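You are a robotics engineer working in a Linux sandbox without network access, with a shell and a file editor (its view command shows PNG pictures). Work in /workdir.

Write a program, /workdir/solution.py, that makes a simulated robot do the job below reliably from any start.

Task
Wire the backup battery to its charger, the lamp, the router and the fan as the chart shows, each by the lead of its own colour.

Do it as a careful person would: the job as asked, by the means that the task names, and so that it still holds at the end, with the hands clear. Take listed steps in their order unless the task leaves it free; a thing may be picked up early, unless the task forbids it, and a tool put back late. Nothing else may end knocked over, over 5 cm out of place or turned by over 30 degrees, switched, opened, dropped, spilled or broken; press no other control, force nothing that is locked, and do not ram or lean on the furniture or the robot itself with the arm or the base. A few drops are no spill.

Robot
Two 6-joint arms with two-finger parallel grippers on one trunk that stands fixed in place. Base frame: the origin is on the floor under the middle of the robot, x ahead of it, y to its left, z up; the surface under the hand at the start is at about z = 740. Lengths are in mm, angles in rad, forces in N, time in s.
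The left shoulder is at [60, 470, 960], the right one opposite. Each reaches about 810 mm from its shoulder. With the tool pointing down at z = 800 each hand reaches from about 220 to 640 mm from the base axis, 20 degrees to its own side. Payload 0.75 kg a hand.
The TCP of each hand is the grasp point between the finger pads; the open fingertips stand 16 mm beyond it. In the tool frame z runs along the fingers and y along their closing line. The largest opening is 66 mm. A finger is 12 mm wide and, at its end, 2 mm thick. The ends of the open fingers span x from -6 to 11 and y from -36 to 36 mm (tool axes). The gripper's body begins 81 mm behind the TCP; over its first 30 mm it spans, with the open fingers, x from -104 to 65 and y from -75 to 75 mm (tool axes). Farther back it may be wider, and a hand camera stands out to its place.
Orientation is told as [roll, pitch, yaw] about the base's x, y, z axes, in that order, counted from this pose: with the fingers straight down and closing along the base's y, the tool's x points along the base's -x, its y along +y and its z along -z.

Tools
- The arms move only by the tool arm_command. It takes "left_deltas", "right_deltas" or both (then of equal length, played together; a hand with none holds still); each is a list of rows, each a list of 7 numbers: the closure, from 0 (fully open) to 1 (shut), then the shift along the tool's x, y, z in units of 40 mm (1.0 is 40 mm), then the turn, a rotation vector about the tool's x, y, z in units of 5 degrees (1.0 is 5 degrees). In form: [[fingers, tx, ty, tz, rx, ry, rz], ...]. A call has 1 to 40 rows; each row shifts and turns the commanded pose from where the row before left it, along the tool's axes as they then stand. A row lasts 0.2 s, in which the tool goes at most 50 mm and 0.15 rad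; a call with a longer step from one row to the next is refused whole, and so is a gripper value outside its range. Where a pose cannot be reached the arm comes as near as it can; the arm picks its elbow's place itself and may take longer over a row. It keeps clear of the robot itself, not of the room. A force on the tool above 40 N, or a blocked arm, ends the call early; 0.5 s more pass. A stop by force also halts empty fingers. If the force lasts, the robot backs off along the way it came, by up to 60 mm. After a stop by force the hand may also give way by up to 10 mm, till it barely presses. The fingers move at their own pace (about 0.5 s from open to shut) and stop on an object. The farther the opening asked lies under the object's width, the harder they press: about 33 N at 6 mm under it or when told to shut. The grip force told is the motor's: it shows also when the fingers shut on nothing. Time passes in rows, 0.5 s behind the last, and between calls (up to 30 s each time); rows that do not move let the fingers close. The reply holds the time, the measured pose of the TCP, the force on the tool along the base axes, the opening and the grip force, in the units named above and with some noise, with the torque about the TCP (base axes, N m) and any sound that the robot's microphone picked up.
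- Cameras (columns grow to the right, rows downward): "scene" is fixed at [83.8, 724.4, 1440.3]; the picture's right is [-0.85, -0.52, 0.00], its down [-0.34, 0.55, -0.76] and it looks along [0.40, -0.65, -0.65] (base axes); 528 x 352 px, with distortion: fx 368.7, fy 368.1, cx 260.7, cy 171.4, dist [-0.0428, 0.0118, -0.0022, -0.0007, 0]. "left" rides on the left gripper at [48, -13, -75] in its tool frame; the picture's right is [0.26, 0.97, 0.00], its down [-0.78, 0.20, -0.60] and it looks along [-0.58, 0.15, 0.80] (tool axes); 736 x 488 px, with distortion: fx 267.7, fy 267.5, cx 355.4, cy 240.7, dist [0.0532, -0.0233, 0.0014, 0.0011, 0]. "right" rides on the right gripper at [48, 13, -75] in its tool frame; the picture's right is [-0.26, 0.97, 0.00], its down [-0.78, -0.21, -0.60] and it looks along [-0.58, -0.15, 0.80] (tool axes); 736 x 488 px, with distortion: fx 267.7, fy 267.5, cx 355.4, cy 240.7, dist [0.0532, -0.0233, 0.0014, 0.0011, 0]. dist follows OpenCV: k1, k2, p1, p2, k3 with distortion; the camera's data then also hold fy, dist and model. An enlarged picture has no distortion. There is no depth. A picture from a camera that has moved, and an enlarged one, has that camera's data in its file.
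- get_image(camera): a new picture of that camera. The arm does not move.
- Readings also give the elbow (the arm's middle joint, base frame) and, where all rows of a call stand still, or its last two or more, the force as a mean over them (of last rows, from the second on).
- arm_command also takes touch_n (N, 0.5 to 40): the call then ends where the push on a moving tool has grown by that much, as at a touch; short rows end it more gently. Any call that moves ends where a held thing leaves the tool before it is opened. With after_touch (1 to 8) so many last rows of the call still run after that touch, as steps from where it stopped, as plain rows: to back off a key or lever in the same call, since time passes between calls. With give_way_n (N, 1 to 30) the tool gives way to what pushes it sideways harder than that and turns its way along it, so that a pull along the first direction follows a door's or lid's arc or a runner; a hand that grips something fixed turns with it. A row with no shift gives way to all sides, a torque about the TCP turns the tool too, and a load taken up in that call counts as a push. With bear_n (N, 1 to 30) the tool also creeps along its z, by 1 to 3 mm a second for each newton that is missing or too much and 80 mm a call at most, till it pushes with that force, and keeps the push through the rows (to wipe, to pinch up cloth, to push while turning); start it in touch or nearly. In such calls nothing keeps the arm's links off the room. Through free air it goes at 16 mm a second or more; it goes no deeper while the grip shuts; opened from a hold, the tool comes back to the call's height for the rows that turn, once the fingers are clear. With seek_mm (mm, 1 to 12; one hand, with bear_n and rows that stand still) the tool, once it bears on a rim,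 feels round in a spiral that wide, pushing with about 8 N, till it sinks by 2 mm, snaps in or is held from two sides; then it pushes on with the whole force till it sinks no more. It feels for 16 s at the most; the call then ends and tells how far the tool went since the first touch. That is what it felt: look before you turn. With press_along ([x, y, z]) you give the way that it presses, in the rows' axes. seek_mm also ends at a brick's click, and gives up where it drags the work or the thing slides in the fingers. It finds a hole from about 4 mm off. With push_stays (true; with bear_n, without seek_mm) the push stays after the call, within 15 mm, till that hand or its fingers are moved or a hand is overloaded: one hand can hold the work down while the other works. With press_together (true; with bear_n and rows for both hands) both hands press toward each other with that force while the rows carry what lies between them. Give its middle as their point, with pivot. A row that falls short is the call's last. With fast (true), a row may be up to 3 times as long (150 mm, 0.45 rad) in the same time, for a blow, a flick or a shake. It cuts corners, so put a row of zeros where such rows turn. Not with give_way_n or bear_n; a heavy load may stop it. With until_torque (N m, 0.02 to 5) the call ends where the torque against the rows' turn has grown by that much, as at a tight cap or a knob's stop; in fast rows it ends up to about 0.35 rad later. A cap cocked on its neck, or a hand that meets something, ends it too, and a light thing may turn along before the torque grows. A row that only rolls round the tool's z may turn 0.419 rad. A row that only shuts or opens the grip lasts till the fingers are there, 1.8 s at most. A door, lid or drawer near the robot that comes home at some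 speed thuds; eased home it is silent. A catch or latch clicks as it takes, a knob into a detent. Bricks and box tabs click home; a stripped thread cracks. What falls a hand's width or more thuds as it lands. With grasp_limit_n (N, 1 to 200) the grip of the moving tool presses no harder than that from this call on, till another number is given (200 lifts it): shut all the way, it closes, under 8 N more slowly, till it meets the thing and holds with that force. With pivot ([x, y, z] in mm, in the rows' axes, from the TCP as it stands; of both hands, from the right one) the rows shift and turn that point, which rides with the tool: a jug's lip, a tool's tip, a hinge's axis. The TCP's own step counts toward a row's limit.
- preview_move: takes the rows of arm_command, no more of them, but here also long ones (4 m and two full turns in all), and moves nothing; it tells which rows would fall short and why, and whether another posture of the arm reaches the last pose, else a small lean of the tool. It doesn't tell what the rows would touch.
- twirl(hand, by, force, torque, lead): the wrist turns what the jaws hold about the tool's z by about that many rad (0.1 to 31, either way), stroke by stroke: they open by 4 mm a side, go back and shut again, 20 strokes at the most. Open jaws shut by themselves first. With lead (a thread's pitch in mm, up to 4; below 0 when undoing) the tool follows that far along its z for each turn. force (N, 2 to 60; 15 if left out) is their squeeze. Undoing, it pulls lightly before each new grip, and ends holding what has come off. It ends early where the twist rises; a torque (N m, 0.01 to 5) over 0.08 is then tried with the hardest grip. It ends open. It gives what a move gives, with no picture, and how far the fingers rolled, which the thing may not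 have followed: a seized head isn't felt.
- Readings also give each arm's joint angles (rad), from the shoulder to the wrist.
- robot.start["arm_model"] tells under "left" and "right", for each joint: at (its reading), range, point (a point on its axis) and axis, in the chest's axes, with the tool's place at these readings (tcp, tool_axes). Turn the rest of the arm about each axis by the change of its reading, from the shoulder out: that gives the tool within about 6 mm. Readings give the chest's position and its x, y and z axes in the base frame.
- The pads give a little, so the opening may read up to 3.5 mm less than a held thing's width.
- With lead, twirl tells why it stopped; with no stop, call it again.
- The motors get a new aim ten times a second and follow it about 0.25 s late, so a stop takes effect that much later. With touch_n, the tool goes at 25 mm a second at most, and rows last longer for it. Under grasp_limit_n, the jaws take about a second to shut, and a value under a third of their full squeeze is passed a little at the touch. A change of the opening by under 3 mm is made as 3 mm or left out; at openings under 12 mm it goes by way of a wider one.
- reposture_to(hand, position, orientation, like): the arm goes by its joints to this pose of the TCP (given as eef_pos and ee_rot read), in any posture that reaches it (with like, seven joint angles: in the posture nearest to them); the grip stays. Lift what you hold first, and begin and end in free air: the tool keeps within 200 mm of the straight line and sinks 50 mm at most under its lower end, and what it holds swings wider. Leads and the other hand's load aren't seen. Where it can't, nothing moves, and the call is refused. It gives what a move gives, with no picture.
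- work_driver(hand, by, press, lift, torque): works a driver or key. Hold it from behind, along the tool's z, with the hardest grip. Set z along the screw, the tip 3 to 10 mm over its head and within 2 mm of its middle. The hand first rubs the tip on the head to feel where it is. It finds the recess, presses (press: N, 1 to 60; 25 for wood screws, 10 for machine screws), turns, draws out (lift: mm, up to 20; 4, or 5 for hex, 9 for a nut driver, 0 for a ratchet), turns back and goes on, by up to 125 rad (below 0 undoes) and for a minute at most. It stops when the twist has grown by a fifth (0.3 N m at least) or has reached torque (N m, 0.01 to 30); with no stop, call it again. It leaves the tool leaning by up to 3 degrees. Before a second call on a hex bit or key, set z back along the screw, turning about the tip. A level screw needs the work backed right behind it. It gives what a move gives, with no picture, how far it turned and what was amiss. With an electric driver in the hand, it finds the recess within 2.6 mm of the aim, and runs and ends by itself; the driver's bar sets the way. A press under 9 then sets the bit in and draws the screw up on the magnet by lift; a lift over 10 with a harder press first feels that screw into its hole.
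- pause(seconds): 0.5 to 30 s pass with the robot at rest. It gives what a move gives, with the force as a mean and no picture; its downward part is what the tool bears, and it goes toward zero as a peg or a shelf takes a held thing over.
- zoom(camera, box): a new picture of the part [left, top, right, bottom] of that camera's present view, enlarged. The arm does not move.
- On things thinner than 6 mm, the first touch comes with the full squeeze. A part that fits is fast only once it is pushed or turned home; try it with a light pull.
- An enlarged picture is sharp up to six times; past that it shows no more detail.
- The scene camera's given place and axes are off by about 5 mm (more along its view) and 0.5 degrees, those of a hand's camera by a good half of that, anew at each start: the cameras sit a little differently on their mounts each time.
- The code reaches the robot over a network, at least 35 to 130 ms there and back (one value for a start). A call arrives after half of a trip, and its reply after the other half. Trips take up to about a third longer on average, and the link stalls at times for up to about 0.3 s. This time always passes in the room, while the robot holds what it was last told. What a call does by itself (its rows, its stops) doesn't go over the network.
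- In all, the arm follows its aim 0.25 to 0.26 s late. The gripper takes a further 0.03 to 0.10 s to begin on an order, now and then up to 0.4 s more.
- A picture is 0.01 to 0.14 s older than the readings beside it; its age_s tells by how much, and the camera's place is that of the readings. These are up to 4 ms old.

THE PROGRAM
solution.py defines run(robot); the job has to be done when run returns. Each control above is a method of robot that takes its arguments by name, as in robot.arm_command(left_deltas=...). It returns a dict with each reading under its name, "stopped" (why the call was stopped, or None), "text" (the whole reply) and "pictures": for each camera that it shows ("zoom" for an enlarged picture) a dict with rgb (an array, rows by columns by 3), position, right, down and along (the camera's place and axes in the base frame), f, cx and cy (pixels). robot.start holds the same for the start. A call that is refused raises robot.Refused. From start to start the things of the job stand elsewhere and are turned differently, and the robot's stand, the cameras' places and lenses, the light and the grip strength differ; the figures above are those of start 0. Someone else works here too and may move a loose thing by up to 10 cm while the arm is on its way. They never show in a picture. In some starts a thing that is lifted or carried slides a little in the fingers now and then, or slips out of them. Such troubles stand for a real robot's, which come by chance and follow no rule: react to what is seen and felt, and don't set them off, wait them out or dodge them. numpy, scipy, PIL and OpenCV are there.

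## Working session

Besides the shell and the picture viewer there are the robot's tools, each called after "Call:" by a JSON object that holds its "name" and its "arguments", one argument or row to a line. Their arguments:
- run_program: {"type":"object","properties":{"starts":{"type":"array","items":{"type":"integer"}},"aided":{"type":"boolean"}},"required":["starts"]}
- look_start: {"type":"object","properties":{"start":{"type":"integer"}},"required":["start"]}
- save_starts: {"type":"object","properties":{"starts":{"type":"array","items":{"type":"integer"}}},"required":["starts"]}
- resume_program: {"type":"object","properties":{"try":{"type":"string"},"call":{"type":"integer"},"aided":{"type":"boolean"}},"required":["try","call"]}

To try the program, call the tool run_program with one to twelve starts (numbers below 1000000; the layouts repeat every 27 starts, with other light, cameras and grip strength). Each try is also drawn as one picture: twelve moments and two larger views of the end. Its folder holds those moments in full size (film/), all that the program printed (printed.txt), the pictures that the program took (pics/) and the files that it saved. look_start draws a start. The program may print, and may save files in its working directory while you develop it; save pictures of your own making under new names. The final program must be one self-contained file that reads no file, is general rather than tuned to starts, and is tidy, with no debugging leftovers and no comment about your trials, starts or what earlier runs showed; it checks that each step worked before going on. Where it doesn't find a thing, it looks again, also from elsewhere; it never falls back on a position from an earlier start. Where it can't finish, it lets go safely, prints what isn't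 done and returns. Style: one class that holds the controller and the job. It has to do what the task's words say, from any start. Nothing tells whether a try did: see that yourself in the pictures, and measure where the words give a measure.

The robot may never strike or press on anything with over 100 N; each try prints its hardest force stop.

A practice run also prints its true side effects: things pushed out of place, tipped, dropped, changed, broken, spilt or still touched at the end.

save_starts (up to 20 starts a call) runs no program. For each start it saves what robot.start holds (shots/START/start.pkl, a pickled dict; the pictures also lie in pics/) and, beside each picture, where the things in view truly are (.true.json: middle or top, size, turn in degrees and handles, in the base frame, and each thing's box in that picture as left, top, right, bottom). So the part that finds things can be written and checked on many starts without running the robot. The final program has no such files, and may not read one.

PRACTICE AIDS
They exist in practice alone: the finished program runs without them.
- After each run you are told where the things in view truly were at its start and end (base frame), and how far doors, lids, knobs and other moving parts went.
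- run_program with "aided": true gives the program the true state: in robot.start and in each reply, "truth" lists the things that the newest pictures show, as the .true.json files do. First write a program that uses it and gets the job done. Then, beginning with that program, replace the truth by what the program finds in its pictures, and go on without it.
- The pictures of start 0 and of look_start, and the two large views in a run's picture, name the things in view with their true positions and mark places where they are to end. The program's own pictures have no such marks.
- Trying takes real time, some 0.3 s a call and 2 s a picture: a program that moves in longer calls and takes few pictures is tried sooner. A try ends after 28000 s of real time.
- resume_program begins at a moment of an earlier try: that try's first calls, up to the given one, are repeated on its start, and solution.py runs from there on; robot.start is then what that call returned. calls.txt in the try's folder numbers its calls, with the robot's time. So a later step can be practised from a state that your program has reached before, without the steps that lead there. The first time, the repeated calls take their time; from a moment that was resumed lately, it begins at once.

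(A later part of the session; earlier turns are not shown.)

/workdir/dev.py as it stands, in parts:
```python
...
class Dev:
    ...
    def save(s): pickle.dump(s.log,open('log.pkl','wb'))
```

```bash
cd /workdir && sed -n 960,1395p solution.py
```

```text
        pinned = offset > 10 and self.filled.issuperset(sockets_of("white"))
        along = (plug.front - self.board[:3]) @ heading(self.board[3] + np.pi / 2)
        between = sum((ALONG[k] - along) * (ALONG[k] - ALONG[number]) < 0 for k in self.filled)
        if pinned or between > 1 and len(plug.crossings):
            return HAUL_COST + 3
        return np.sum(np.abs(plug.crossings) < 30) / 3

    def plan_drag(self, plug, number, cord, room):
        """Where to pull the first of some places on a cord, so that its plug trails into the open, facing the board."""
        place, (mouth, inward) = cord[0], self.socket(number)
        ends = place.point - [heading(self.board[3] + angle) * far
                              for angle in np.linspace(-1.8, 1.8, 19) for far in range(30, 141, 20)]
        towards = unit((plug.front - ends) * [1, 1, 0])
        fronts = ends + towards * place.length
        cost = (unease(room(np.linspace(place.point, ends, 12)).min(0), 9, 22)
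                + 2 * unease(room(np.linspace(fronts, fronts - towards * BODY, 4)).min(0), -5, 30)
                + 2 * unease((mouth - fronts) @ inward, 0, 75) + 10 * (1 - towards @ inward)
                + unease(np.sum((plug.front - fronts) * towards, 1), 5, 25) + unease(ends[:, 0] - STAND[1, 0], 75, 130)
                + np.linalg.norm(mouth - fronts, axis=1) / 60)
        for k in self.filled.intersection(sockets_of(plug.colour)):
            # The lead's other end is plugged in, so the cord must not be drawn taut.
            far_end = self.socket(k)[0] - inward * (BODY + BOOT)
            bends = [bend.point for bend in cord if bend is place or (mouth - bend.point) @ inward > 90]
            tether = max(np.linalg.norm([place.point, far_end] - bend, axis=1).sum() for bend in bends)
            cost += unease(tether - np.linalg.norm(ends - far_end, axis=1), 0, 25)
        best = cost.argmin()
        return NS(end=ends[best], yaw=yaw_of(towards[best]), cost=cost[best] + place.length / 40)

    def plan_haul(self, plug, number, cord, room):
        """The best arm and stroke for pulling a cord: pinched or, where room is short, raked with shut fingers."""
        pinches, rakes = [], []
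        for i, place in enumerate(cord):
            drag = self.plan_drag(plug, number, cord[i:], room)
            for skew, lean in product((0, 0.4, -0.4, np.pi), (0.0, 0.25)):
                yaw, hold = place.yaw + skew, usual_hold(lean, 0)
                swing = np.clip(np.sin(drag.yaw - place.yaw - np.sin(skew)), -0.7, 0.7)
                pinches.append(NS(first=carrying(hold, place.point, yaw),
                                  last=carrying(hold, drag.end + UP * 8, yaw + swing),
                                  cost=drag.cost + 6 * np.sin(skew) ** 2 + 2 * unease(room(place.point), 16, 32)))
            across = heading(place.yaw + np.pi / 2)
            bite = across @ unit(place.point - drag.end)
            behind = place.point + across * np.sign(bite) * 13
            for skew, lean in product((0, 0.4, -0.4), (0.25, 0.5)):
                yaw, hold = self.board[3] + skew, usual_hold(lean, 0)
                rakes.append(NS(first=carrying(hold, behind, yaw), last=carrying(hold, drag.end - UP, yaw),
                                cost=drag.cost + 10 + unease(abs(bite), 0.5, 0.9) + 2 * unease(room(behind), 8, 20)))
        plans = []
        for arm, (jaws, strokes) in product(self.arms, ((NARROW, pinches), (SHUT, rakes))):
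            strokes = [stroke for stroke in strokes if stroke.cost < np.inf]
            if strokes:
                first, cost = self.rate_descent(arm, [stroke.first for stroke in strokes], jaws)
                last, more = self.rate(arm, [stroke.last for stroke in strokes], OPEN)
                cost += more / 2 + unease(-np.abs(last - first).max(2), -2, -1)
                cost += [s.cost + 6 * sum(np.linalg.norm(s.first[0] - p) < 12 for p in self.hauled) for s in strokes]
                plans += [NS(arm=arm, jaws=jaws, q=first[bend, i], first=strokes[i].first, last=strokes[i].last,
                             cost=cost[bend, i]) for bend, i in np.argwhere(cost < np.inf)]
        if not plans:
            raise RuntimeError("its cord lies where no hand can take it")
        return min(plans, key=lambda plan: plan.cost)

    # Handling a plug

    def opening(self, arm):
        return self.reply[arm.hand + "_opening"]

    def hover(self, plan):
        """Stands just over a plug and finds it anew from there."""
        plug, (p, R) = plan.plug, taking(plan.plug, plan.lean, plan.skew)
        self.shift(plan.arm, p + UP * 30, R)
        view = self.look(plan.arm)
        cover = other_leads(colour_masks(view.rgb), plug.colour)
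        fresh = lying_plug(view, plug.colour, middle_of(plug), yaw_of(plug.axis), cover)
        if not fresh or fresh.match < 0.6 or fresh.axis @ plug.axis < 0.9:
            raise RuntimeError("the plug is not where it was seen")
        return fresh

    def touch_down(self, arm, p, R):
        """Lowers the open fingers to the table."""
        self.shift(arm, p + UP * 30, R)
        self.shift(arm, p + UP * 5, R, 5, free=False)
        heights = [np.inf, np.inf]
        for up in np.arange(2, -10, -1.5):
            self.shift(arm, p + UP * up, R, 3, free=False)
            heights.append(self.tool(arm).p[2] - p[2])
            if heights[-1] < -0.7 or up < -2 and (heights[-3] - heights[-1] < 0.5 or heights[-1] > 5):
                break
        if heights[-1] > 3.5:
            raise RuntimeError("something lies under the fingers")

    def close_on(self, arm, least, most):
        """Shuts the fingers, and checks the width of what they hold."""
        self.relax(arm)
        self.grip(arm, SHUT)
        if not least < self.opening(arm) < most:
            self.let_go(arm)
            raise RuntimeError("the fingers missed their grip")

    def pick(self, plan):
        """Takes a plug, keeping clear of any lead that crosses it, and tells how it sits in the fingers."""
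        arm, crossed = self.use(plan.arm), plan.plug.crossings
        arm.jaws = OPEN
        self.travel(arm, plan.q)
        plug = self.hover(plan)
        p, R = taking(plug, plan.lean, plan.skew)
        p[2] += self.lying_height() - middle_of(plug)[2]
        ahead, offset = heading(yaw_of(plug.axis)), landing(crossed) or 0
        self.touch_down(arm, p + ahead * offset, R)
        if offset:
            self.shift(arm, p + UP, R, 3, free=False)
            self.shift(arm, p - UP, R, 3, free=False)
        self.close_on(arm, *PLUG_WIDTH)
        if np.sum(crossed > offset) > 1:
            # Another lead crosses ahead of the fingers: the plug is drawn out from under it.
            p = p - ahead * np.clip(self.clearance((p - ahead * 45)[None], R[None], 2 * BODY_R)[0] + 35, 10, 45)
            self.shift(arm, p + UP * 2, R, 5, free=False)
        inward = heading(self.board[3])
        self.shift(arm, p + UP * LIFT - inward * max(0, 50 - (self.board[:3] - p) @ inward), R)
        return self.measure(arm, NS(colour=plug.colour, **vars(usual_hold(plan.lean))))

    def measure(self, arm, hold):
        """Finds the plug between the fingers."""
        if self.opening(arm) < PLUG_WIDTH[0]:
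            raise RuntimeError("the plug slipped out of the fingers")
        tool, axes = self.tool(arm), plug_axes(hold.axis)
        view = self.look(arm, tool.p + tool.R @ (hold.front - hold.axis * 20), 3.0)
        view.p, view.R = (view.p - tool.p) @ tool.R @ axes, (tool.R @ axes).T @ view.R
        plug = held_plug(view, hold.colour, hold.front @ axes, arm.side)
        if plug is None or plug.match < 0.55:
            raise RuntimeError("the plug cannot be made out in the fingers")
        if share_covered(view, plug) > 0.05:
            raise RuntimeError("another lead is caught in the fingers")
        arm.midline = axes[1] @ plug.front
        return NS(colour=hold.colour, front=axes @ plug.front, axis=axes @ plug.axis)

    def sight_socket(self, arm, hold, number, roll):
        """Measures a socket's mouth through the gap between the fingers."""
        mouth, inward = self.socket(number)
        for back, aside in ((38, 9), (44, 6), (44, 13)):
            p, R = carrying(hold, mouth - inward * back, self.board[3], roll)
            self.shift(arm, p - R[:, 1] * aside * arm.side, R, 8)
            ring = fit_ring(self.look(arm, mouth, 4), mouth, inward, 0.01, (3, 2, 1.5, 1, 0.6, 0.4, 0.4), 1.0)
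            if ring and ring.rim + ring.hole > 0.9 and np.linalg.norm(ring.centre - mouth) < 6:
                return ring.centre
        raise RuntimeError("the socket cannot be made out")

    def press_in(self, arm, hold, mouth, roll, limits, overrun):
        """Feeds the plug along the socket's axis till it snaps home.

        limits are the hardest push before and after the pin is in; overrun is how far the hand may go past home.
        """
        yaw, ahead, width = self.board[3], heading(0), self.opening(arm)
        axes = turn(UP * yaw) @ turn(ahead * roll)

        def joints(place):
            return inverse(arm, *carrying(hold, mouth + axes @ place, yaw, roll), arm.q + arm.offsets)[0] - arm.offsets

        def front():
            tool = self.tool(arm)
            return (tool.p + tool.R @ hold.front - mouth) @ axes

        way = np.tanh((joints(0 * ahead) - joints(-20 * ahead)) / 0.006)
        slack = arm.lag.mean(0) + way * (arm.lag[1] - arm.lag[0]) / 2
        bias = free_bias = np.zeros(3)
        push, stops, self.snapped = 0.0, 0, False
        for _ in range(50):
            # The plug sags, so it is aimed a little high till its pin is in the hole.
            rise = UP * np.interp(front()[0], (2 - PIN, 3.5 - PIN), (0.45, -0.1))
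            place = front() - rise
            step = 3.0 if place[0] < -PIN - 8 else 1.0 if place[0] < -PIN - 1 and np.hypot(*place[1:]) > 0.6 else 2.0
            goal = ahead * (place[0] + step) + rise
            aim = joints(goal + bias) + slack + push * axes[:, 0] @ self.tool(arm).J[:3] / STIFFNESS
            last, ran = self.snapped, self.send(arm, [aim] if stops else eased(arm.aim, aim))
            if last or self.opening(arm) < width - 1.5:
                break
            stops += not ran
            miss, touching = goal - front(), goal[0] > -PIN - 2
            bias = bias + 0.4 * np.clip(miss, -1.2, 1.2)
            if touching:
                # The hole guides the pin from here on: steering against it would jam it.
                bias = np.clip(bias, free_bias - [0, 0.7, 2], free_bias + [0, 0.7, 4])
                push = max(0.0, push + 1.2 * miss[0] + 3 * (not ran))
            else:
                free_bias = bias
            astray = front()[0] > overrun or touching and np.hypot(*miss[1:]) > 4
            limit = np.interp(front()[0], (1 - PIN, 3 - PIN), limits)
            if astray or self.snapped and not ran or push > limit:
                break
        inside = front()[0] > 4 - PIN
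        self.relax(arm)
        return NS(home=self.snapped, inside=inside, firm=push > limits[1])

    def relax(self, arm):
        """Takes all push out of the joints."""
        self.send(arm, eased(arm.aim, at_rest(arm)))

    def seat(self, arm, hold, number):
        """Carries a held plug to a socket, pushes it home and lets go of it."""
        inward = heading(self.board[3])
        for aside, up in ((0, 0), (0, 0), (0, 0.9), (0, -0.9), (0.8, 0), (-0.8, 0)):
            entry = self.plan_entry(arm, hold, number, arm.q + arm.offsets)
            if entry.cost == np.inf:
                return self.lay_down(arm, number)
            self.travel(arm, entry.q)
            hold = self.measure(arm, hold)
            mouth = self.sight_socket(arm, hold, number, entry.roll) + [0, aside, up]
            self.shift(arm, *carrying(hold, mouth - inward * 28, self.board[3], entry.roll), 3)
            outcome = self.press_in(arm, hold, mouth, entry.roll, BODY_PUSH, 3)
            if outcome.home:
                self.filled.add(number)
                self.home.add(number)
                return self.let_go(arm)
            if outcome.inside:
                self.let_go(arm)
                return self.secure(number)
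            tool = self.tool(arm)
            self.shift(arm, tool.p - inward * 30, tool.R, 3, free=False)
        raise RuntimeError("the plug does not go in")

    def push_home(self, number, plug):
        """Takes a plug that sticks in a socket by its boot, straightens it and pushes on its body's rear."""
        (mouth, inward), yaw, doubtful = self.socket(number), self.board[3], plug.gap < HOME_GAP[1]
        entry = min((self.plan_entry(arm, usual_hold(lean, *BOOT_GRIP), number, arm.q + arm.offsets, OPEN)
                     for arm in self.arms for lean in (0.2, 0.35, 0.5)), key=lambda entry: entry.cost)
        if entry.cost == np.inf:
            raise RuntimeError("the socket cannot be reached")
        arm, hold = self.use(entry.arm), entry.hold
        arm.jaws, hold.front[1] = OPEN, arm.midline
        self.travel(arm, entry.q)

        def level_front():
            """Where the plug's front would be if it were turned level about its boot."""
            return plug.front + (inward - plug.axis) * (BODY + BOOT / 2)

        for above in (30, 14, 0, 0):
            p, R = carrying(hold, level_front() - inward * 3, yaw, entry.roll)
            self.settle(arm, p + R @ plug_axes(hold.axis)[:, 2] * above, R)
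            plug = seated_plug(self.look(arm, mouth - inward * 30, 3), plug.colour, mouth, inward, True) or plug
        self.close_on(arm, 0.5, PLUG_WIDTH[1])
        tool = self.tool(arm)
        hold.front[::2] = ((level_front() - tool.p) @ tool.R)[::2]
        self.shift(arm, *carrying(hold, plug.mouth - inward * plug.gap, yaw, entry.roll), 2, free=False)
        outcome = self.press_in(arm, hold, plug.mouth, entry.roll, BOOT_PUSH, 10)
        self.let_go(arm)
        if not (outcome.home or outcome.firm and doubtful):
            raise RuntimeError("the plug does not go home")
        self.home.add(number)

    def let_go(self, arm):
        """Opens the fingers a little and draws them away, to above all cords."""
        self.relax(arm)
        self.grip(arm, OPEN)
        tool = self.tool(arm)
        self.shift(arm, tool.p - tool.R[:, 2] * 40 + UP * max(0, TABLE + 55 - tool.p[2]), tool.R)

    def lay_down(self, arm, number):
        """Lays a held plug on the table before a socket, where either hand can take it afresh."""
        mouth, inward = self.socket(number)
        places = [mouth - inward * back + [0, aside * arm.side, BODY_R - SOCKET_HEIGHT]
                  for back in (80, 130, 180) for aside in range(-120, 161, 40)]
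        poses = [carrying(usual_hold(0.3), place, self.board[3]) for place in places]
        q, cost = self.rate(arm, [(p + UP * LIFT, R) for p, R in poses])
        cost = cost + self.rate(arm, poses)[1] + np.linalg.norm(places - mouth, axis=1) / 30
        if cost.min() == np.inf:
            raise RuntimeError("the socket cannot be reached with this grip")
        bend, best = np.unravel_index(cost.argmin(), cost.shape)
        self.travel(arm, q[bend, best])
        self.shift(arm, poses[best][0] + UP * 3, poses[best][1], 6, free=False)
        self.let_go(arm)

    def haul(self, plug, number, squeeze):
        """Draws a plug that is hard to take into the open by its cord, with squeeze mm less room than usual."""
        arm, views = self.use(self.arms[int(plug.front[1] < 0)]), []
        for back, lean in ((60, 0.2), (150, 0.05), (210, -0.2)):
            spot = [max(self.socket(number)[0][0] - back, 300), plug.front[1], TABLE + 210]
            self.go(arm, self.elsewhere() + spot, attitude(self.board[3], lean))
            views.append(self.look(arm))
        cord, room = table_map(views, plug, self.lying_height(), *self.socket(number))
        plan = self.plan_haul(plug, number, cord, lambda points: room(points) + squeeze)
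        arm, (p, R) = self.use(plan.arm), plan.first
        self.hauled.append(p)
        arm.jaws = plan.jaws
        self.travel(arm, plan.q)
        self.touch_down(arm, p, R)
        if plan.jaws != SHUT:
            self.close_on(arm, -1, 7)
            self.shift(arm, p + UP * 15, R, 3, free=False)
        self.shift(arm, *plan.last, 6, free=False)
        self.let_go(arm)

    # The job

    @contextmanager
    def attempt(self, subject):
        """Tells of a step that fails, and gets the hands ready for another go."""
        try:
            yield
        except self.troubles as trouble:
            print(f"{subject}: {trouble}.")
            self.setbacks += 1
            self.free_hands()

    def advance(self, plugs, empty):
        """Takes the best next step that brings one of some loose plugs to one of its empty sockets."""
        plan = self.choose(plugs, empty)
        hauls = sum(tried.number == plan.number and not tried.arm for tried in self.tried)
        crossed = CROSSES.get(plan.plug.colour)
        self.tried.append(plan)
        if plan.arm:
            self.seat(plan.arm, self.pick(plan), plan.number)
        elif hauls or not (crossed and self.make_way(crossed, [plan.plug.front], 130)):
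            self.haul(plan.plug, plan.number, 3 * hauls)

    def make_way(self, colour, places, reach):
        """Plugs in a lead's first end before its turn if it lies within reach of some places. Tells whether it did."""
        numbers = sockets_of(colour)
        plugs = [] if self.filled.intersection(numbers) else self.search(colour, numbers)
        ends = [(np.linalg.norm((plug.front - places)[:, :2], axis=1).min(), number, plug)
                for plug, number in self.paired(plugs, numbers)]
        distance, number, plug = min(ends, default=(np.inf, None, None))
        if distance < reach:
            self.advance([plug], [number])
        return distance < reach

    def clear_sockets(self):
        """Sees to the plugs that lie so near an earlier lead's socket that its cord would wall them in."""
        for colour in CROSSES.values():
            earlier = [self.socket(k)[0] for other in LEADS[:LEADS.index(colour)] for k in sockets_of(other)]
            with self.attempt(f"The {colour} lead"):
                self.make_way(colour, earlier, 83)

    def wire(self, colour):
        """Plugs in whichever ends of a lead are loose."""
        for _ in range(8):
            empty = [k for k in sockets_of(colour) if k not in self.filled]
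            if not empty:
                return
            with self.attempt(f"The {colour} lead"):
                plugs = self.search(colour, empty)
                if len(plugs) < len(empty) and any(map(self.secure, empty)):
                    continue
                if not plugs:
                    self.setbacks += 1
                    return print(f"The {colour} lead: no loose plug is to be seen.")
                self.advance(plugs, empty)

    def free_hands(self):
        """Puts down whatever a hand still holds, clear of the board, and lifts the hands off the table."""
        for arm in self.arms:
            if arm.jaws == SHUT and self.opening(arm) > 1:
                tool, inward = self.tool(arm), heading(self.board[3])
                spot = tool.p - inward * max(0, 90 - (self.board[:3] - tool.p) @ inward)
                with suppress(*self.troubles):
                    self.shift(arm, spot, tool.R, 5, free=False)
                    self.shift(arm, np.append(spot[:2], self.lying_height() + 22), tool.R, 5, free=False)
            if arm.jaws == SHUT or self.tool(arm).p[2] < TABLE + 70:
                with suppress(*self.troubles):
                    self.let_go(arm)

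    def plug_at(self, number):
        """The plug in a socket, if it holds one, seen from either side if in doubt."""
        mouth, inward = self.socket(number)
        arm, plugs = self.use(self.arms[int(mouth[1] < 0)]), []
        for aside in (0, 40, -40):
            if self.go(arm, mouth - inward * 75 + [0, aside, 135], attitude(self.board[3], 0.35)):
                plug = seated_plug(self.look(arm, mouth - inward * 20, 2.0), SOCKETS[number][3], mouth, inward)
                plugs += [plug] if plug else []
            if plugs and all(plug.gap < HOME_GAP[0] for plug in plugs):
                break
        return sorted(plugs, key=lambda plug: plug.gap)[len(plugs) // 2] if plugs else None

    def secure(self, number):
        """Looks at a socket and pushes its plug home if there is any doubt. Tells whether it holds one."""
        plug = self.plug_at(number)
        if plug is None or plug.gap > HOME_GAP[0]:
            self.home.discard(number)
        if plug is None:
            self.filled.discard(number)
            return False
        self.filled.add(number)
        if number not in self.home:
            self.push_home(number, plug)
        return True

    def paired(self, plugs, empty):
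        """Loose plugs with their sockets: left plug, left socket; one plug alone goes to the nearer."""
        if len(plugs) == len(empty):
            return zip(sorted(plugs, key=lambda plug: -plug.front[1]), empty)
        return [(plug, min(empty, key=lambda k: np.linalg.norm(plug.front - self.socket(k)[0]))) for plug in plugs]

    def choose(self, plugs, empty):
        """The best next step: a way to take a plug or, as a plan without an arm, a haul."""
        plans = []
        for plug, number in self.paired(plugs, empty):
            tried, mouth = [plan for plan in self.tried if plan.number == number], self.socket(number)[0]
            cost = HAUL_COST + sum(-8 if plan.arm else 12 for plan in tried)
            plans.append(NS(arm=None, plug=plug, number=number, cost=cost))
            drag = max([np.linalg.norm(other.front - mouth) for other in plugs if other is not plug], default=0)
            for plan in (plan for arm in self.arms for plan in self.plan_pick(arm, plug, number)):
                again = sum(2 + 2 * (t.arm is plan.arm) * np.sum([abs(t.lean - plan.lean) < 0.15, t.skew == plan.skew])
                            for t in tried if t.arm)
                plan.cost += drag / 40 + self.hindrance(plug, number) + again + 10 * (1 - plug.match)
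                plans.append(plan)
        return min(plans, key=lambda plan: plan.cost)

    def find_board(self):
        """Surveys with each arm, again and from elsewhere if it has seen too few sockets."""
        for arm in self.arms:
            self.park(arm)
        for arm, aside in product(self.arms[::-1], (0, 90, -90)):
            if sum(sighting.arm is arm for sighting in self.sightings) < 12:
                self.survey(self.use(arm), aside)
        if self.board is None:
            raise RuntimeError("the sockets are nowhere to be seen")

    def work(self):
        """Wires the leads in their order, checks every socket by sight and makes good what is amiss."""
        for _ in range(4):
            with self.attempt("The board"):
                self.find_board()
                self.clear_sockets()
                for colour in LEADS:
                    self.wire(colour)
            for number in sorted(self.filled, reverse=True):
                with self.attempt(f"The {SOCKETS[number][0]} socket"):
                    self.secure(number)
            if len(self.home) == len(SOCKETS):
                break
        for arm in self.arms:
            with suppress(*self.troubles):
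                self.park(arm)
        missing = [socket[0] for number, socket in enumerate(SOCKETS) if number not in self.home]
        print("Not plugged in: " + ", ".join(missing) + "." if missing else "All four leads are plugged in.")


def run(robot):
    Wiring(robot).work()
```

```bash
cd /workdir && cat > unused.py <<'E'
import ast,re
src=open('solution.py').read(); t=ast.parse(src)
words=re.findall(r'\w+',src)
from collections import Counter
c=Counter(words)
for n in ast.walk(t):
    if isinstance(n,(ast.FunctionDef,ast.ClassDef)) and c[n.name]<2: print('def',n.name)
    if isinstance(n,ast.FunctionDef):
        st={x.id for x in ast.walk(n) if isinstance(x,ast.Name) and isinstance(x.ctx,ast.Store)}|{a.arg for a in n.args.args}
        ld={x.id for x in ast.walk(n) if isinstance(x,ast.Name) and isinstance(x.ctx,ast.Load)}
        for v in st-ld-{'_'}: print('local',n.name,v)
    if isinstance(n,ast.keyword) and n.arg and c[n.arg]<2: print('kw',n.arg)
    if isinstance(n,ast.Attribute) and isinstance(n.ctx,ast.Store) and c[n.attr]<2: print('attr',n.attr)
for n in t.body:
    if isinstance(n,ast.Assign):
        for x in ast.walk(n):
            if isinstance(x,ast.Name) and isinstance(x.ctx,ast.Store) and c[x.id]<2: print('glob',x.id)
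    if isinstance(n,(ast.Import,ast.ImportFrom)):
        for a in n.names:
            if c[(a.asname or a.name)]<2: print('imp',a.name)
E
python unused.py; mkdir -p bak && cp solution.py bak/final_a.py; md5sum solution.py
```

```text
def __init__
kw borderMode
kw indexing
kw loss
kw x_scale
kw max_nfev
kw ftol
kw reverse
kw like
kw orientation
cdff207e6415e803ddc01534d2e758a5  solution.py
```

Call:
{"name": "run_program", "arguments": {
  "starts": [81,82,83,84,85,86,87,88,89,90,91,92]
}}

```text
start 81: the program ran to its end; ended at 717 s after 439 calls; force stops 0; side effects: none; picture: runs/034_start81/film.png
truly, at the start (base frame, mm): red lead middle [292.0, 312.0, 742.0]; red plug middle [421.0, 456.0, 746.0], turned -95.0 degrees; red plug middle [393.0, 147.0, 746.0], turned -95.0 degrees; yellow lead middle [353.0, 338.0, 743.0]; yellow plug middle [464.0, 399.0, 746.0], turned -110.0 degrees; yellow plug middle [398.0, 220.0, 746.0], turned -110.0 degrees; white lead middle [362.0, -144.0, 743.0]; white plug middle [417.0, -257.0, 746.0], turned -105.0 degrees; white plug middle [467.0, -74.0, 746.0], turned -105.0 degrees; blue lead middle [345.0, -153.0, 742.0]; blue plug middle [492.0, -280.0, 746.0], turned -77.0 degrees; blue plug middle [425.0, 23.0, 746.0], turned -78.0 degrees
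truly, at the end (base frame, mm): red lead middle [412.0, 295.0, 755.0]; red plug middle [525.0, 435.0, 782.0], turned -88.0 degrees; red plug middle [533.0, 163.0, 782.0], turned -88.0 degrees; yellow lead middle [449.0, 199.0, 770.0]; yellow plug middle [529.0, 295.0, 782.0], turned -89.0 degrees; yellow plug middle [535.0, 111.0, 782.0], turned -88.0 degrees; white lead middle [457.0, -37.0, 766.0]; white plug middle [542.0, -127.0, 782.0], turned -88.0 degrees; white plug middle [536.0, 59.0, 782.0], turned -89.0 degrees; blue lead middle [421.0, -136.0, 756.0]; blue plug middle [546.0, -265.0, 782.0], turned -88.0 degrees; blue plug middle [538.0, 7.0, 782.0], turned -88.0 degrees
All four leads are plugged in.

start 82: the program ran to its end; ended at 736 s after 462 calls; force stops 0; side effects: none; picture: runs/034_start82/film.png
truly, at the start (base frame, mm): red lead middle [286.0, 64.0, 743.0]; red plug middle [359.0, 244.0, 747.0], turned -75.0 degrees; red plug middle [436.0, -57.0, 746.0], turned -76.0 degrees; yellow lead middle [323.0, 195.0, 743.0]; yellow plug middle [356.0, 316.0, 746.0], turned -65.0 degrees; yellow plug middle [438.0, 145.0, 746.0], turned -64.0 degrees; white lead middle [345.0, -222.0, 743.0]; white plug middle [387.0, -342.0, 746.0], turned -111.0 degrees; white plug middle [456.0, -165.0, 746.0], turned -112.0 degrees; blue lead middle [330.0, -284.0, 742.0]; blue plug middle [468.0, -422.0, 746.0], turned -82.0 degrees; blue plug middle [425.0, -115.0, 746.0], turned -82.0 degrees
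truly, at the end (base frame, mm): red lead middle [372.0, 183.0, 754.0]; red plug middle [475.0, 334.0, 782.0], turned -83.0 degrees; red plug middle [507.0, 63.0, 782.0], turned -83.0 degrees; yellow lead middle [422.0, 95.0, 766.0]; yellow plug middle [491.0, 195.0, 782.0], turned -84.0 degrees; yellow plug middle [513.0, 12.0, 782.0], turned -84.0 degrees; white lead middle [449.0, -142.0, 766.0]; white plug middle [541.0, -225.0, 782.0], turned -83.0 degrees; white plug middle [519.0, -40.0, 782.0], turned -83.0 degrees; blue lead middle [421.0, -241.0, 755.0]; blue plug middle [557.0, -362.0, 782.0], turned -83.0 degrees; blue plug middle [525.0, -92.0, 782.0], turned -83.0 degrees
All four leads are plugged in.

start 83: the program ran to its end; ended at 663 s after 430 calls; force stops 0; side effects: none; picture: runs/034_start83/film.png
truly, at the start (base frame, mm): red lead middle [316.0, 230.0, 743.0]; red plug middle [412.0, 395.0, 746.0], turned -81.0 degrees; red plug middle [449.0, 89.0, 746.0], turned -84.0 degrees; yellow lead middle [312.0, 239.0, 744.0]; yellow plug middle [420.0, 317.0, 746.0], turned -98.0 degrees; yellow plug middle [367.0, 132.0, 747.0], turned -100.0 degrees; white lead middle [352.0, -244.0, 743.0]; white plug middle [458.0, -311.0, 746.0], turned -74.0 degrees; white plug middle [404.0, -129.0, 746.0], turned -74.0 degrees; blue lead middle [311.0, -204.0, 742.0]; blue plug middle [378.0, -386.0, 746.0], turned -107.0 degrees; blue plug middle [466.0, -89.0, 746.0], turned -107.0 degrees
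truly, at the end (base frame, mm): red lead middle [404.0, 218.0, 756.0]; red plug middle [527.0, 354.0, 782.0], turned -92.0 degrees; red plug middle [517.0, 82.0, 782.0], turned -92.0 degrees; yellow lead middle [437.0, 124.0, 766.0]; yellow plug middle [522.0, 214.0, 782.0], turned -93.0 degrees; yellow plug middle [516.0, 30.0, 782.0], turned -92.0 degrees; white lead middle [429.0, -111.0, 768.0]; white plug middle [507.0, -208.0, 781.0], turned -92.0 degrees; white plug middle [514.0, -22.0, 782.0], turned -92.0 degrees; blue lead middle [386.0, -208.0, 755.0]; blue plug middle [502.0, -346.0, 781.0], turned -92.0 degrees; blue plug middle [512.0, -74.0, 782.0], turned -91.0 degrees
All four leads are plugged in.

start 84: the program ran to its end; ended at 723 s after 455 calls; force stops 0; side effects: none; picture: runs/034_start84/film.png
truly, at the start (base frame, mm): red lead middle [306.0, 176.0, 743.0]; red plug middle [414.0, 347.0, 746.0], turned -84.0 degrees; red plug middle [448.0, 39.0, 746.0], turned -84.0 degrees; yellow lead middle [261.0, 145.0, 743.0]; yellow plug middle [366.0, 216.0, 746.0], turned -105.0 degrees; yellow plug middle [316.0, 32.0, 746.0], turned -105.0 degrees; white lead middle [273.0, -83.0, 744.0]; white plug middle [306.0, -203.0, 746.0], turned -114.0 degrees; white plug middle [391.0, -31.0, 746.0], turned -113.0 degrees; blue lead middle [250.0, -234.0, 742.0]; blue plug middle [379.0, -393.0, 746.0], turned -96.0 degrees; blue plug middle [362.0, -86.0, 746.0], turned -87.0 degrees
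truly, at the end (base frame, mm): red lead middle [404.0, 207.0, 758.0]; red plug middle [517.0, 324.0, 782.0], turned -96.0 degrees; red plug middle [488.0, 54.0, 782.0], turned -96.0 degrees; yellow lead middle [412.0, 106.0, 766.0]; yellow plug middle [503.0, 185.0, 782.0], turned -96.0 degrees; yellow plug middle [483.0, 2.0, 782.0], turned -96.0 degrees; white lead middle [386.0, -133.0, 765.0]; white plug middle [457.0, -235.0, 781.0], turned -96.0 degrees; white plug middle [477.0, -50.0, 782.0], turned -97.0 degrees; blue lead middle [337.0, -227.0, 755.0]; blue plug middle [443.0, -372.0, 782.0], turned -96.0 degrees; blue plug middle [472.0, -101.0, 782.0], turned -96.0 degrees
All four leads are plugged in.

start 85: the program ran to its end; ended at 669 s after 428 calls; force stops 0; side effects: none; picture: runs/034_start85/film.png
truly, at the start (base frame, mm): red lead middle [269.0, 160.0, 742.0]; red plug middle [296.0, 351.0, 746.0], turned -61.0 degrees; red plug middle [445.0, 80.0, 746.0], turned -61.0 degrees; yellow lead middle [347.0, 229.0, 743.0]; yellow plug middle [412.0, 336.0, 746.0], turned -80.0 degrees; yellow plug middle [445.0, 149.0, 746.0], turned -80.0 degrees; white lead middle [302.0, -200.0, 745.0]; white plug middle [375.0, -296.0, 747.0], turned -91.0 degrees; white plug middle [394.0, -115.0, 746.0], turned -96.0 degrees; blue lead middle [321.0, -170.0, 742.0]; blue plug middle [472.0, -288.0, 746.0], turned -74.0 degrees; blue plug middle [389.0, 10.0, 746.0], turned -72.0 degrees
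truly, at the end (base frame, mm): red lead middle [390.0, 210.0, 755.0]; red plug middle [502.0, 354.0, 782.0], turned -87.0 degrees; red plug middle [514.0, 82.0, 782.0], turned -87.0 degrees; yellow lead middle [431.0, 120.0, 768.0]; yellow plug middle [508.0, 214.0, 782.0], turned -87.0 degrees; yellow plug middle [517.0, 30.0, 782.0], turned -87.0 degrees; white lead middle [442.0, -118.0, 765.0]; white plug middle [528.0, -208.0, 782.0], turned -87.0 degrees; white plug middle [519.0, -22.0, 782.0], turned -87.0 degrees; blue lead middle [406.0, -210.0, 754.0]; blue plug middle [534.0, -345.0, 782.0], turned -87.0 degrees; blue plug middle [521.0, -74.0, 781.0], turned -87.0 degrees
All four leads are plugged in.

start 86: the program ran to its end; ended at 705 s after 445 calls; force stops 0; side effects: none; picture: runs/034_start86/film.png
truly, at the start (base frame, mm): red lead middle [248.0, 197.0, 725.0]; red plug middle [356.0, 352.0, 746.0], turned -88.0 degrees; red plug middle [364.0, 48.0, 746.0], turned -89.0 degrees; yellow lead middle [376.0, 221.0, 743.0]; yellow plug middle [450.0, 322.0, 746.0], turned -85.0 degrees; yellow plug middle [465.0, 133.0, 746.0], turned -85.0 degrees; white lead middle [353.0, -194.0, 743.0]; white plug middle [417.0, -292.0, 746.0], turned -93.0 degrees; white plug middle [456.0, -120.0, 746.0], turned -100.0 degrees; blue lead middle [329.0, -221.0, 742.0]; blue plug middle [408.0, -399.0, 746.0], turned -104.0 degrees; blue plug middle [468.0, -94.0, 746.0], turned -106.0 degrees
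truly, at the end (base frame, mm): red lead middle [414.0, 231.0, 757.0]; red plug middle [541.0, 365.0, 782.0], turned -93.0 degrees; red plug middle [527.0, 93.0, 782.0], turned -93.0 degrees; yellow lead middle [449.0, 138.0, 764.0]; yellow plug middle [534.0, 225.0, 782.0], turned -93.0 degrees; yellow plug middle [525.0, 41.0, 782.0], turned -93.0 degrees; white lead middle [436.0, -99.0, 769.0]; white plug middle [513.0, -196.0, 782.0], turned -93.0 degrees; white plug middle [522.0, -11.0, 781.0], turned -92.0 degrees; blue lead middle [392.0, -195.0, 755.0]; blue plug middle [506.0, -334.0, 782.0], turned -92.0 degrees; blue plug middle [520.0, -63.0, 782.0], turned -92.0 degrees
All four leads are plugged in.

start 87: the program ran to its end; ended at 650 s after 421 calls; force stops 0; side effects: none; picture: runs/034_start87/film.png
truly, at the start (base frame, mm): red lead middle [326.0, 338.0, 743.0]; red plug middle [423.0, 503.0, 746.0], turned -83.0 degrees; red plug middle [456.0, 195.0, 746.0], turned -84.0 degrees; yellow lead middle [290.0, 302.0, 743.0]; yellow plug middle [393.0, 376.0, 746.0], turned -100.0 degrees; yellow plug middle [351.0, 197.0, 747.0], turned -99.0 degrees; white lead middle [366.0, 4.0, 743.0]; white plug middle [445.0, -94.0, 746.0], turned -92.0 degrees; white plug middle [452.0, 96.0, 746.0], turned -92.0 degrees; blue lead middle [332.0, -193.0, 743.0]; blue plug middle [478.0, -320.0, 746.0], turned -78.0 degrees; blue plug middle [412.0, -17.0, 747.0], turned -78.0 degrees
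truly, at the end (base frame, mm): red lead middle [359.0, 302.0, 756.0]; red plug middle [461.0, 454.0, 782.0], turned -84.0 degrees; red plug middle [489.0, 183.0, 782.0], turned -84.0 degrees; yellow lead middle [403.0, 214.0, 767.0]; yellow plug middle [476.0, 315.0, 782.0], turned -85.0 degrees; yellow plug middle [495.0, 132.0, 782.0], turned -84.0 degrees; white lead middle [428.0, -22.0, 766.0]; white plug middle [519.0, -105.0, 782.0], turned -84.0 degrees; white plug middle [500.0, 80.0, 781.0], turned -84.0 degrees; blue lead middle [400.0, -121.0, 756.0]; blue plug middle [534.0, -242.0, 782.0], turned -84.0 degrees; blue plug middle [506.0, 28.0, 782.0], turned -84.0 degrees
All four leads are plugged in.

start 88: the program ran to its end; ended at 751 s after 464 calls; force stops 0; side effects: none; picture: runs/034_start88/film.png
truly, at the start (base frame, mm): red lead middle [221.0, 100.0, 726.0]; red plug middle [338.0, 249.0, 746.0], turned -92.0 degrees; red plug middle [328.0, -55.0, 746.0], turned -92.0 degrees; yellow lead middle [334.0, 105.0, 743.0]; yellow plug middle [427.0, 191.0, 746.0], turned -97.0 degrees; yellow plug middle [406.0, 2.0, 746.0], turned -96.0 degrees; white lead middle [309.0, -283.0, 743.0]; white plug middle [379.0, -388.0, 746.0], turned -97.0 degrees; white plug middle [403.0, -199.0, 746.0], turned -97.0 degrees; blue lead middle [301.0, -288.0, 742.0]; blue plug middle [397.0, -456.0, 746.0], turned -97.0 degrees; blue plug middle [434.0, -149.0, 746.0], turned -97.0 degrees
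truly, at the end (base frame, mm): red lead middle [386.0, 122.0, 755.0]; red plug middle [513.0, 252.0, 781.0], turned -94.0 degrees; red plug middle [494.0, -19.0, 782.0], turned -93.0 degrees; yellow lead middle [416.0, 21.0, 772.0]; yellow plug middle [503.0, 113.0, 782.0], turned -95.0 degrees; yellow plug middle [491.0, -71.0, 782.0], turned -94.0 degrees; white lead middle [399.0, -212.0, 768.0]; white plug middle [475.0, -309.0, 782.0], turned -93.0 degrees; white plug middle [488.0, -123.0, 782.0], turned -94.0 degrees; blue lead middle [355.0, -300.0, 755.0]; blue plug middle [466.0, -447.0, 782.0], turned -93.0 degrees; blue plug middle [484.0, -175.0, 782.0], turned -94.0 degrees
All four leads are plugged in.

start 89: the program ran to its end; ended at 659 s after 431 calls; force stops 0; side effects: none; picture: runs/034_start89/film.png
truly, at the start (base frame, mm): red lead middle [353.0, 274.0, 743.0]; red plug middle [443.0, 442.0, 746.0], turned -84.0 degrees; red plug middle [488.0, 135.0, 746.0], turned -82.0 degrees; yellow lead middle [326.0, 345.0, 743.0]; yellow plug middle [445.0, 399.0, 746.0], turned -112.0 degrees; yellow plug middle [359.0, 228.0, 747.0], turned -111.0 degrees; white lead middle [346.0, -18.0, 743.0]; white plug middle [426.0, -116.0, 746.0], turned -92.0 degrees; white plug middle [432.0, 74.0, 746.0], turned -92.0 degrees; blue lead middle [325.0, -152.0, 743.0]; blue plug middle [471.0, -279.0, 746.0], turned -77.0 degrees; blue plug middle [405.0, 23.0, 746.0], turned -77.0 degrees
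truly, at the end (base frame, mm): red lead middle [417.0, 272.0, 756.0]; red plug middle [500.0, 436.0, 782.0], turned -84.0 degrees; yellow lead middle [441.0, 201.0, 764.0]; yellow plug middle [514.0, 297.0, 782.0], turned -85.0 degrees; yellow plug middle [533.0, 114.0, 782.0], turned -84.0 degrees; white lead middle [466.0, -39.0, 765.0]; white plug middle [556.0, -123.0, 781.0], turned -84.0 degrees; white plug middle [538.0, 62.0, 782.0], turned -85.0 degrees; blue lead middle [436.0, -141.0, 755.0]; blue plug middle [570.0, -260.0, 782.0], turned -85.0 degrees; blue plug middle [543.0, 10.0, 782.0], turned -84.0 degrees
All four leads are plugged in.

start 90: the program ran to its end; ended at 721 s after 464 calls; force stops 0; side effects: none; picture: runs/034_start90/film.png
truly, at the start (base frame, mm): red lead middle [351.0, -1.0, 742.0]; red plug middle [457.0, 162.0, 746.0], turned -80.0 degrees; red plug middle [481.0, -144.0, 746.0], turned -91.0 degrees; yellow lead middle [358.0, 49.0, 743.0]; yellow plug middle [451.0, 126.0, 746.0], turned -102.0 degrees; yellow plug middle [429.0, -57.0, 746.0], turned -100.0 degrees; white lead middle [387.0, -294.0, 743.0]; white plug middle [445.0, -406.0, 746.0], turned -104.0 degrees; white plug middle [490.0, -221.0, 746.0], turned -104.0 degrees; blue lead middle [330.0, -359.0, 742.0]; blue plug middle [473.0, -490.0, 746.0], turned -79.0 degrees; blue plug middle [415.0, -185.0, 746.0], turned -79.0 degrees
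truly, at the end (base frame, mm): red lead middle [427.0, 105.0, 756.0]; red plug middle [553.0, 235.0, 782.0], turned -93.0 degrees; red plug middle [537.0, -37.0, 782.0], turned -93.0 degrees; yellow lead middle [457.0, 7.0, 768.0]; yellow plug middle [545.0, 95.0, 782.0], turned -93.0 degrees; yellow plug middle [534.0, -89.0, 781.0], turned -92.0 degrees; white lead middle [445.0, -229.0, 765.0]; white plug middle [521.0, -327.0, 782.0], turned -93.0 degrees; white plug middle [532.0, -141.0, 782.0], turned -94.0 degrees; blue lead middle [399.0, -325.0, 756.0]; blue plug middle [513.0, -464.0, 782.0], turned -93.0 degrees; blue plug middle [528.0, -193.0, 781.0], turned -93.0 degrees
All four leads are plugged in.

start 91: the program ran to its end; ended at 772 s after 469 calls; force stops 0; side effects: none; picture: runs/034_start91/film.png
truly, at the start (base frame, mm): red lead middle [342.0, 249.0, 742.0]; red plug middle [450.0, 410.0, 746.0], turned -87.0 degrees; red plug middle [465.0, 100.0, 746.0], turned -86.0 degrees; yellow lead middle [297.0, 167.0, 744.0]; yellow plug middle [414.0, 200.0, 746.0], turned -127.0 degrees; yellow plug middle [314.0, 38.0, 746.0], turned -126.0 degrees; white lead middle [282.0, -187.0, 743.0]; white plug middle [353.0, -291.0, 746.0], turned -97.0 degrees; white plug middle [375.0, -102.0, 746.0], turned -97.0 degrees; blue lead middle [263.0, -181.0, 742.0]; blue plug middle [355.0, -351.0, 746.0], turned -98.0 degrees; blue plug middle [400.0, -44.0, 746.0], turned -98.0 degrees
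truly, at the end (base frame, mm): red lead middle [404.0, 232.0, 754.0]; red plug middle [538.0, 358.0, 782.0], turned -96.0 degrees; red plug middle [510.0, 87.0, 782.0], turned -96.0 degrees; yellow lead middle [433.0, 136.0, 768.0]; yellow plug middle [523.0, 219.0, 782.0], turned -96.0 degrees; yellow plug middle [505.0, 35.0, 782.0], turned -96.0 degrees; white lead middle [410.0, -99.0, 767.0]; white plug middle [481.0, -201.0, 782.0], turned -96.0 degrees; white plug middle [500.0, -16.0, 782.0], turned -96.0 degrees; blue lead middle [360.0, -194.0, 756.0]; blue plug middle [467.0, -339.0, 782.0], turned -96.0 degrees; blue plug middle [495.0, -68.0, 782.0], turned -95.0 degrees
All four leads are plugged in.

start 92: the program ran to its end; ended at 674 s after 428 calls; force stops 0; side effects: none; picture: runs/034_start92/film.png
truly, at the start (base frame, mm): red lead middle [308.0, 203.0, 742.0]; red plug middle [384.0, 380.0, 746.0], turned -76.0 degrees; red plug middle [457.0, 79.0, 746.0], turned -76.0 degrees; yellow lead middle [354.0, 220.0, 743.0]; yellow plug middle [409.0, 333.0, 746.0], turned -75.0 degrees; yellow plug middle [458.0, 149.0, 746.0], turned -75.0 degrees; white lead middle [363.0, -251.0, 743.0]; white plug middle [448.0, -344.0, 746.0], turned -88.0 degrees; white plug middle [443.0, -154.0, 746.0], turned -88.0 degrees; blue lead middle [295.0, -265.0, 742.0]; blue plug middle [445.0, -387.0, 746.0], turned -76.0 degrees; blue plug middle [368.0, -87.0, 746.0], turned -76.0 degrees
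truly, at the end (base frame, mm): red lead middle [371.0, 213.0, 755.0]; red plug middle [492.0, 349.0, 782.0], turned -90.0 degrees; red plug middle [491.0, 77.0, 782.0], turned -90.0 degrees; yellow lead middle [409.0, 119.0, 768.0]; yellow plug middle [491.0, 209.0, 782.0], turned -91.0 degrees; yellow plug middle [491.0, 25.0, 782.0], turned -90.0 degrees; white lead middle [409.0, -119.0, 766.0]; white plug middle [490.0, -213.0, 782.0], turned -90.0 degrees; white plug middle [491.0, -27.0, 782.0], turned -91.0 degrees; blue lead middle [370.0, -215.0, 756.0]; blue plug middle [490.0, -351.0, 782.0], turned -89.0 degrees; blue plug middle [491.0, -79.0, 782.0], turned -90.0 degrees
All four leads are plugged in.
```

View /workdir/runs/034_start89/film.png

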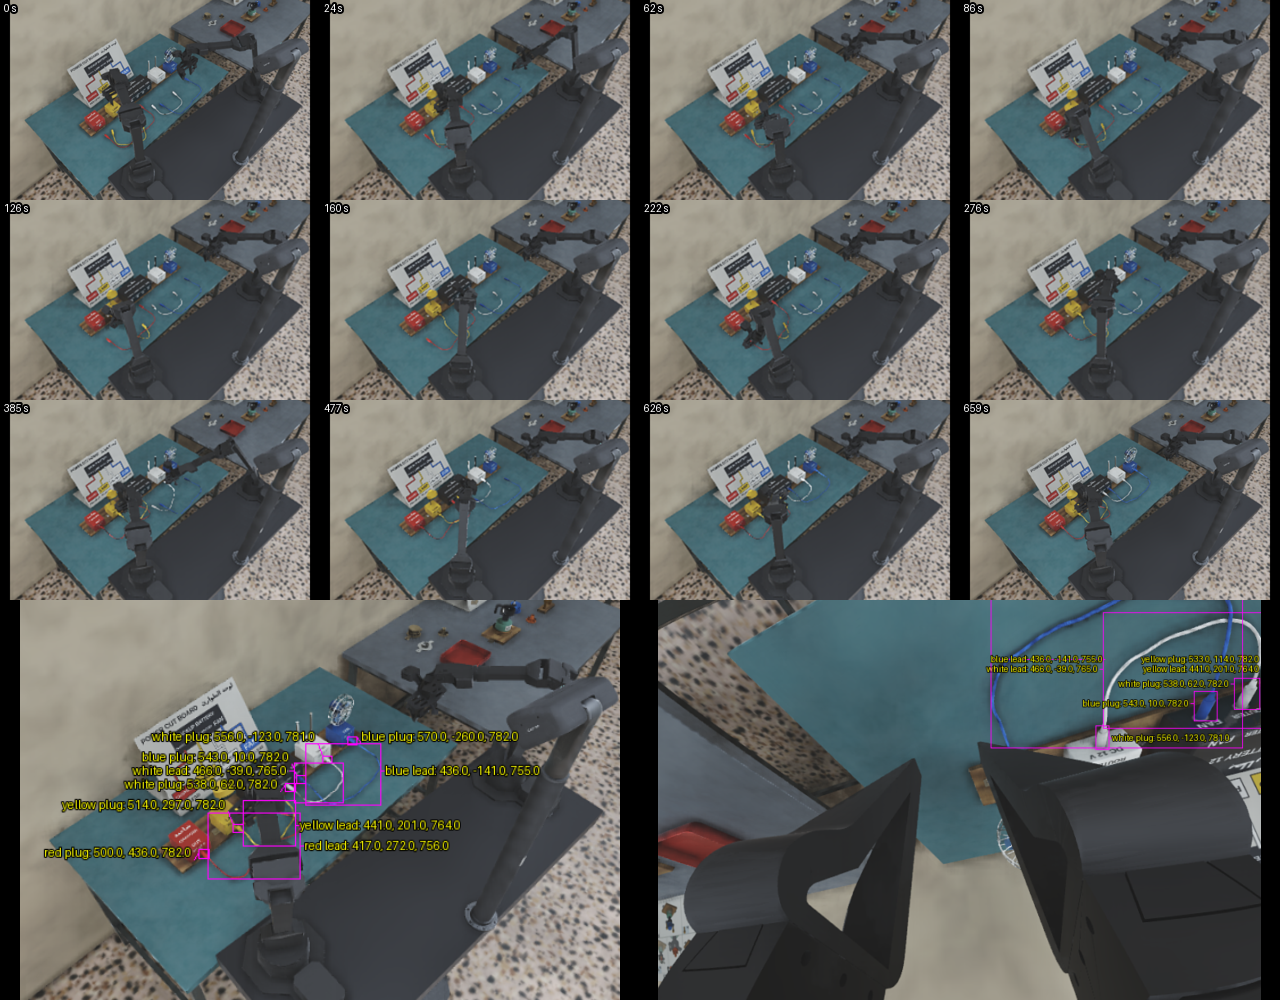

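```bash
cd /workdir && ls runs/034_start89 runs/034_start89/film; ls runs/034_start89/pics | grep png | tail -12; grep -c snap runs/034_start*/calls.txt; tail -5 runs/034_start89/calls.txt
```

```text
runs/034_start89:
calls.txt
film
film.png
pics
printed.txt
solution.py

runs/034_start89/film:
00_0s.png
01_24s.png
02_62s.png
03_86s.png
04_126s.png
05_160s.png
06_222s.png
07_276s.png
08_385s.png
09_477s.png
10_626s.png
11_659s.png
417_left.png
429_zoom.png
431_zoom.png
433_zoom.png
463_zoom.png
465_zoom.png
468_zoom.png
470_zoom.png
472_zoom.png
474_zoom.png
476_zoom.png
478_zoom.png
runs/034_start81/calls.txt:0
runs/034_start82/calls.txt:0
runs/034_start83/calls.txt:0
runs/034_start84/calls.txt:0
runs/034_start85/calls.txt:0
runs/034_start86/calls.txt:0
runs/034_start87/calls.txt:0
runs/034_start88/calls.txt:0
runs/034_start89/calls.txt:0
runs/034_start90/calls.txt:0
runs/034_start91/calls.txt:0
runs/034_start92/calls.txt:0
427 652.3 s zoom
428 655.0 s arm_command
429 655.0 s zoom
430 657.9 s arm_command
431 659.4 s arm_command
```

```bash
cd /workdir && cat > last8.py <<'E'
import sys,glob
from PIL import Image
rows=[]
for d in sys.argv[1:]:
    f=sorted(glob.glob(f'runs/{d}/pics/*_zoom.png'))[-8:]
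    rows+= [f[:4],f[4:]]
W,H=368,244
im=Image.new('RGB',(4*W,len(rows)*H))
for j,r in enumerate(rows):
    for i,p in enumerate(r): im.paste(Image.open(p).resize((W,H)),(i*W,j*H))
im.save('tmp/last8.png')
E
python last8.py 034_start89
```

```text
(no output)
```

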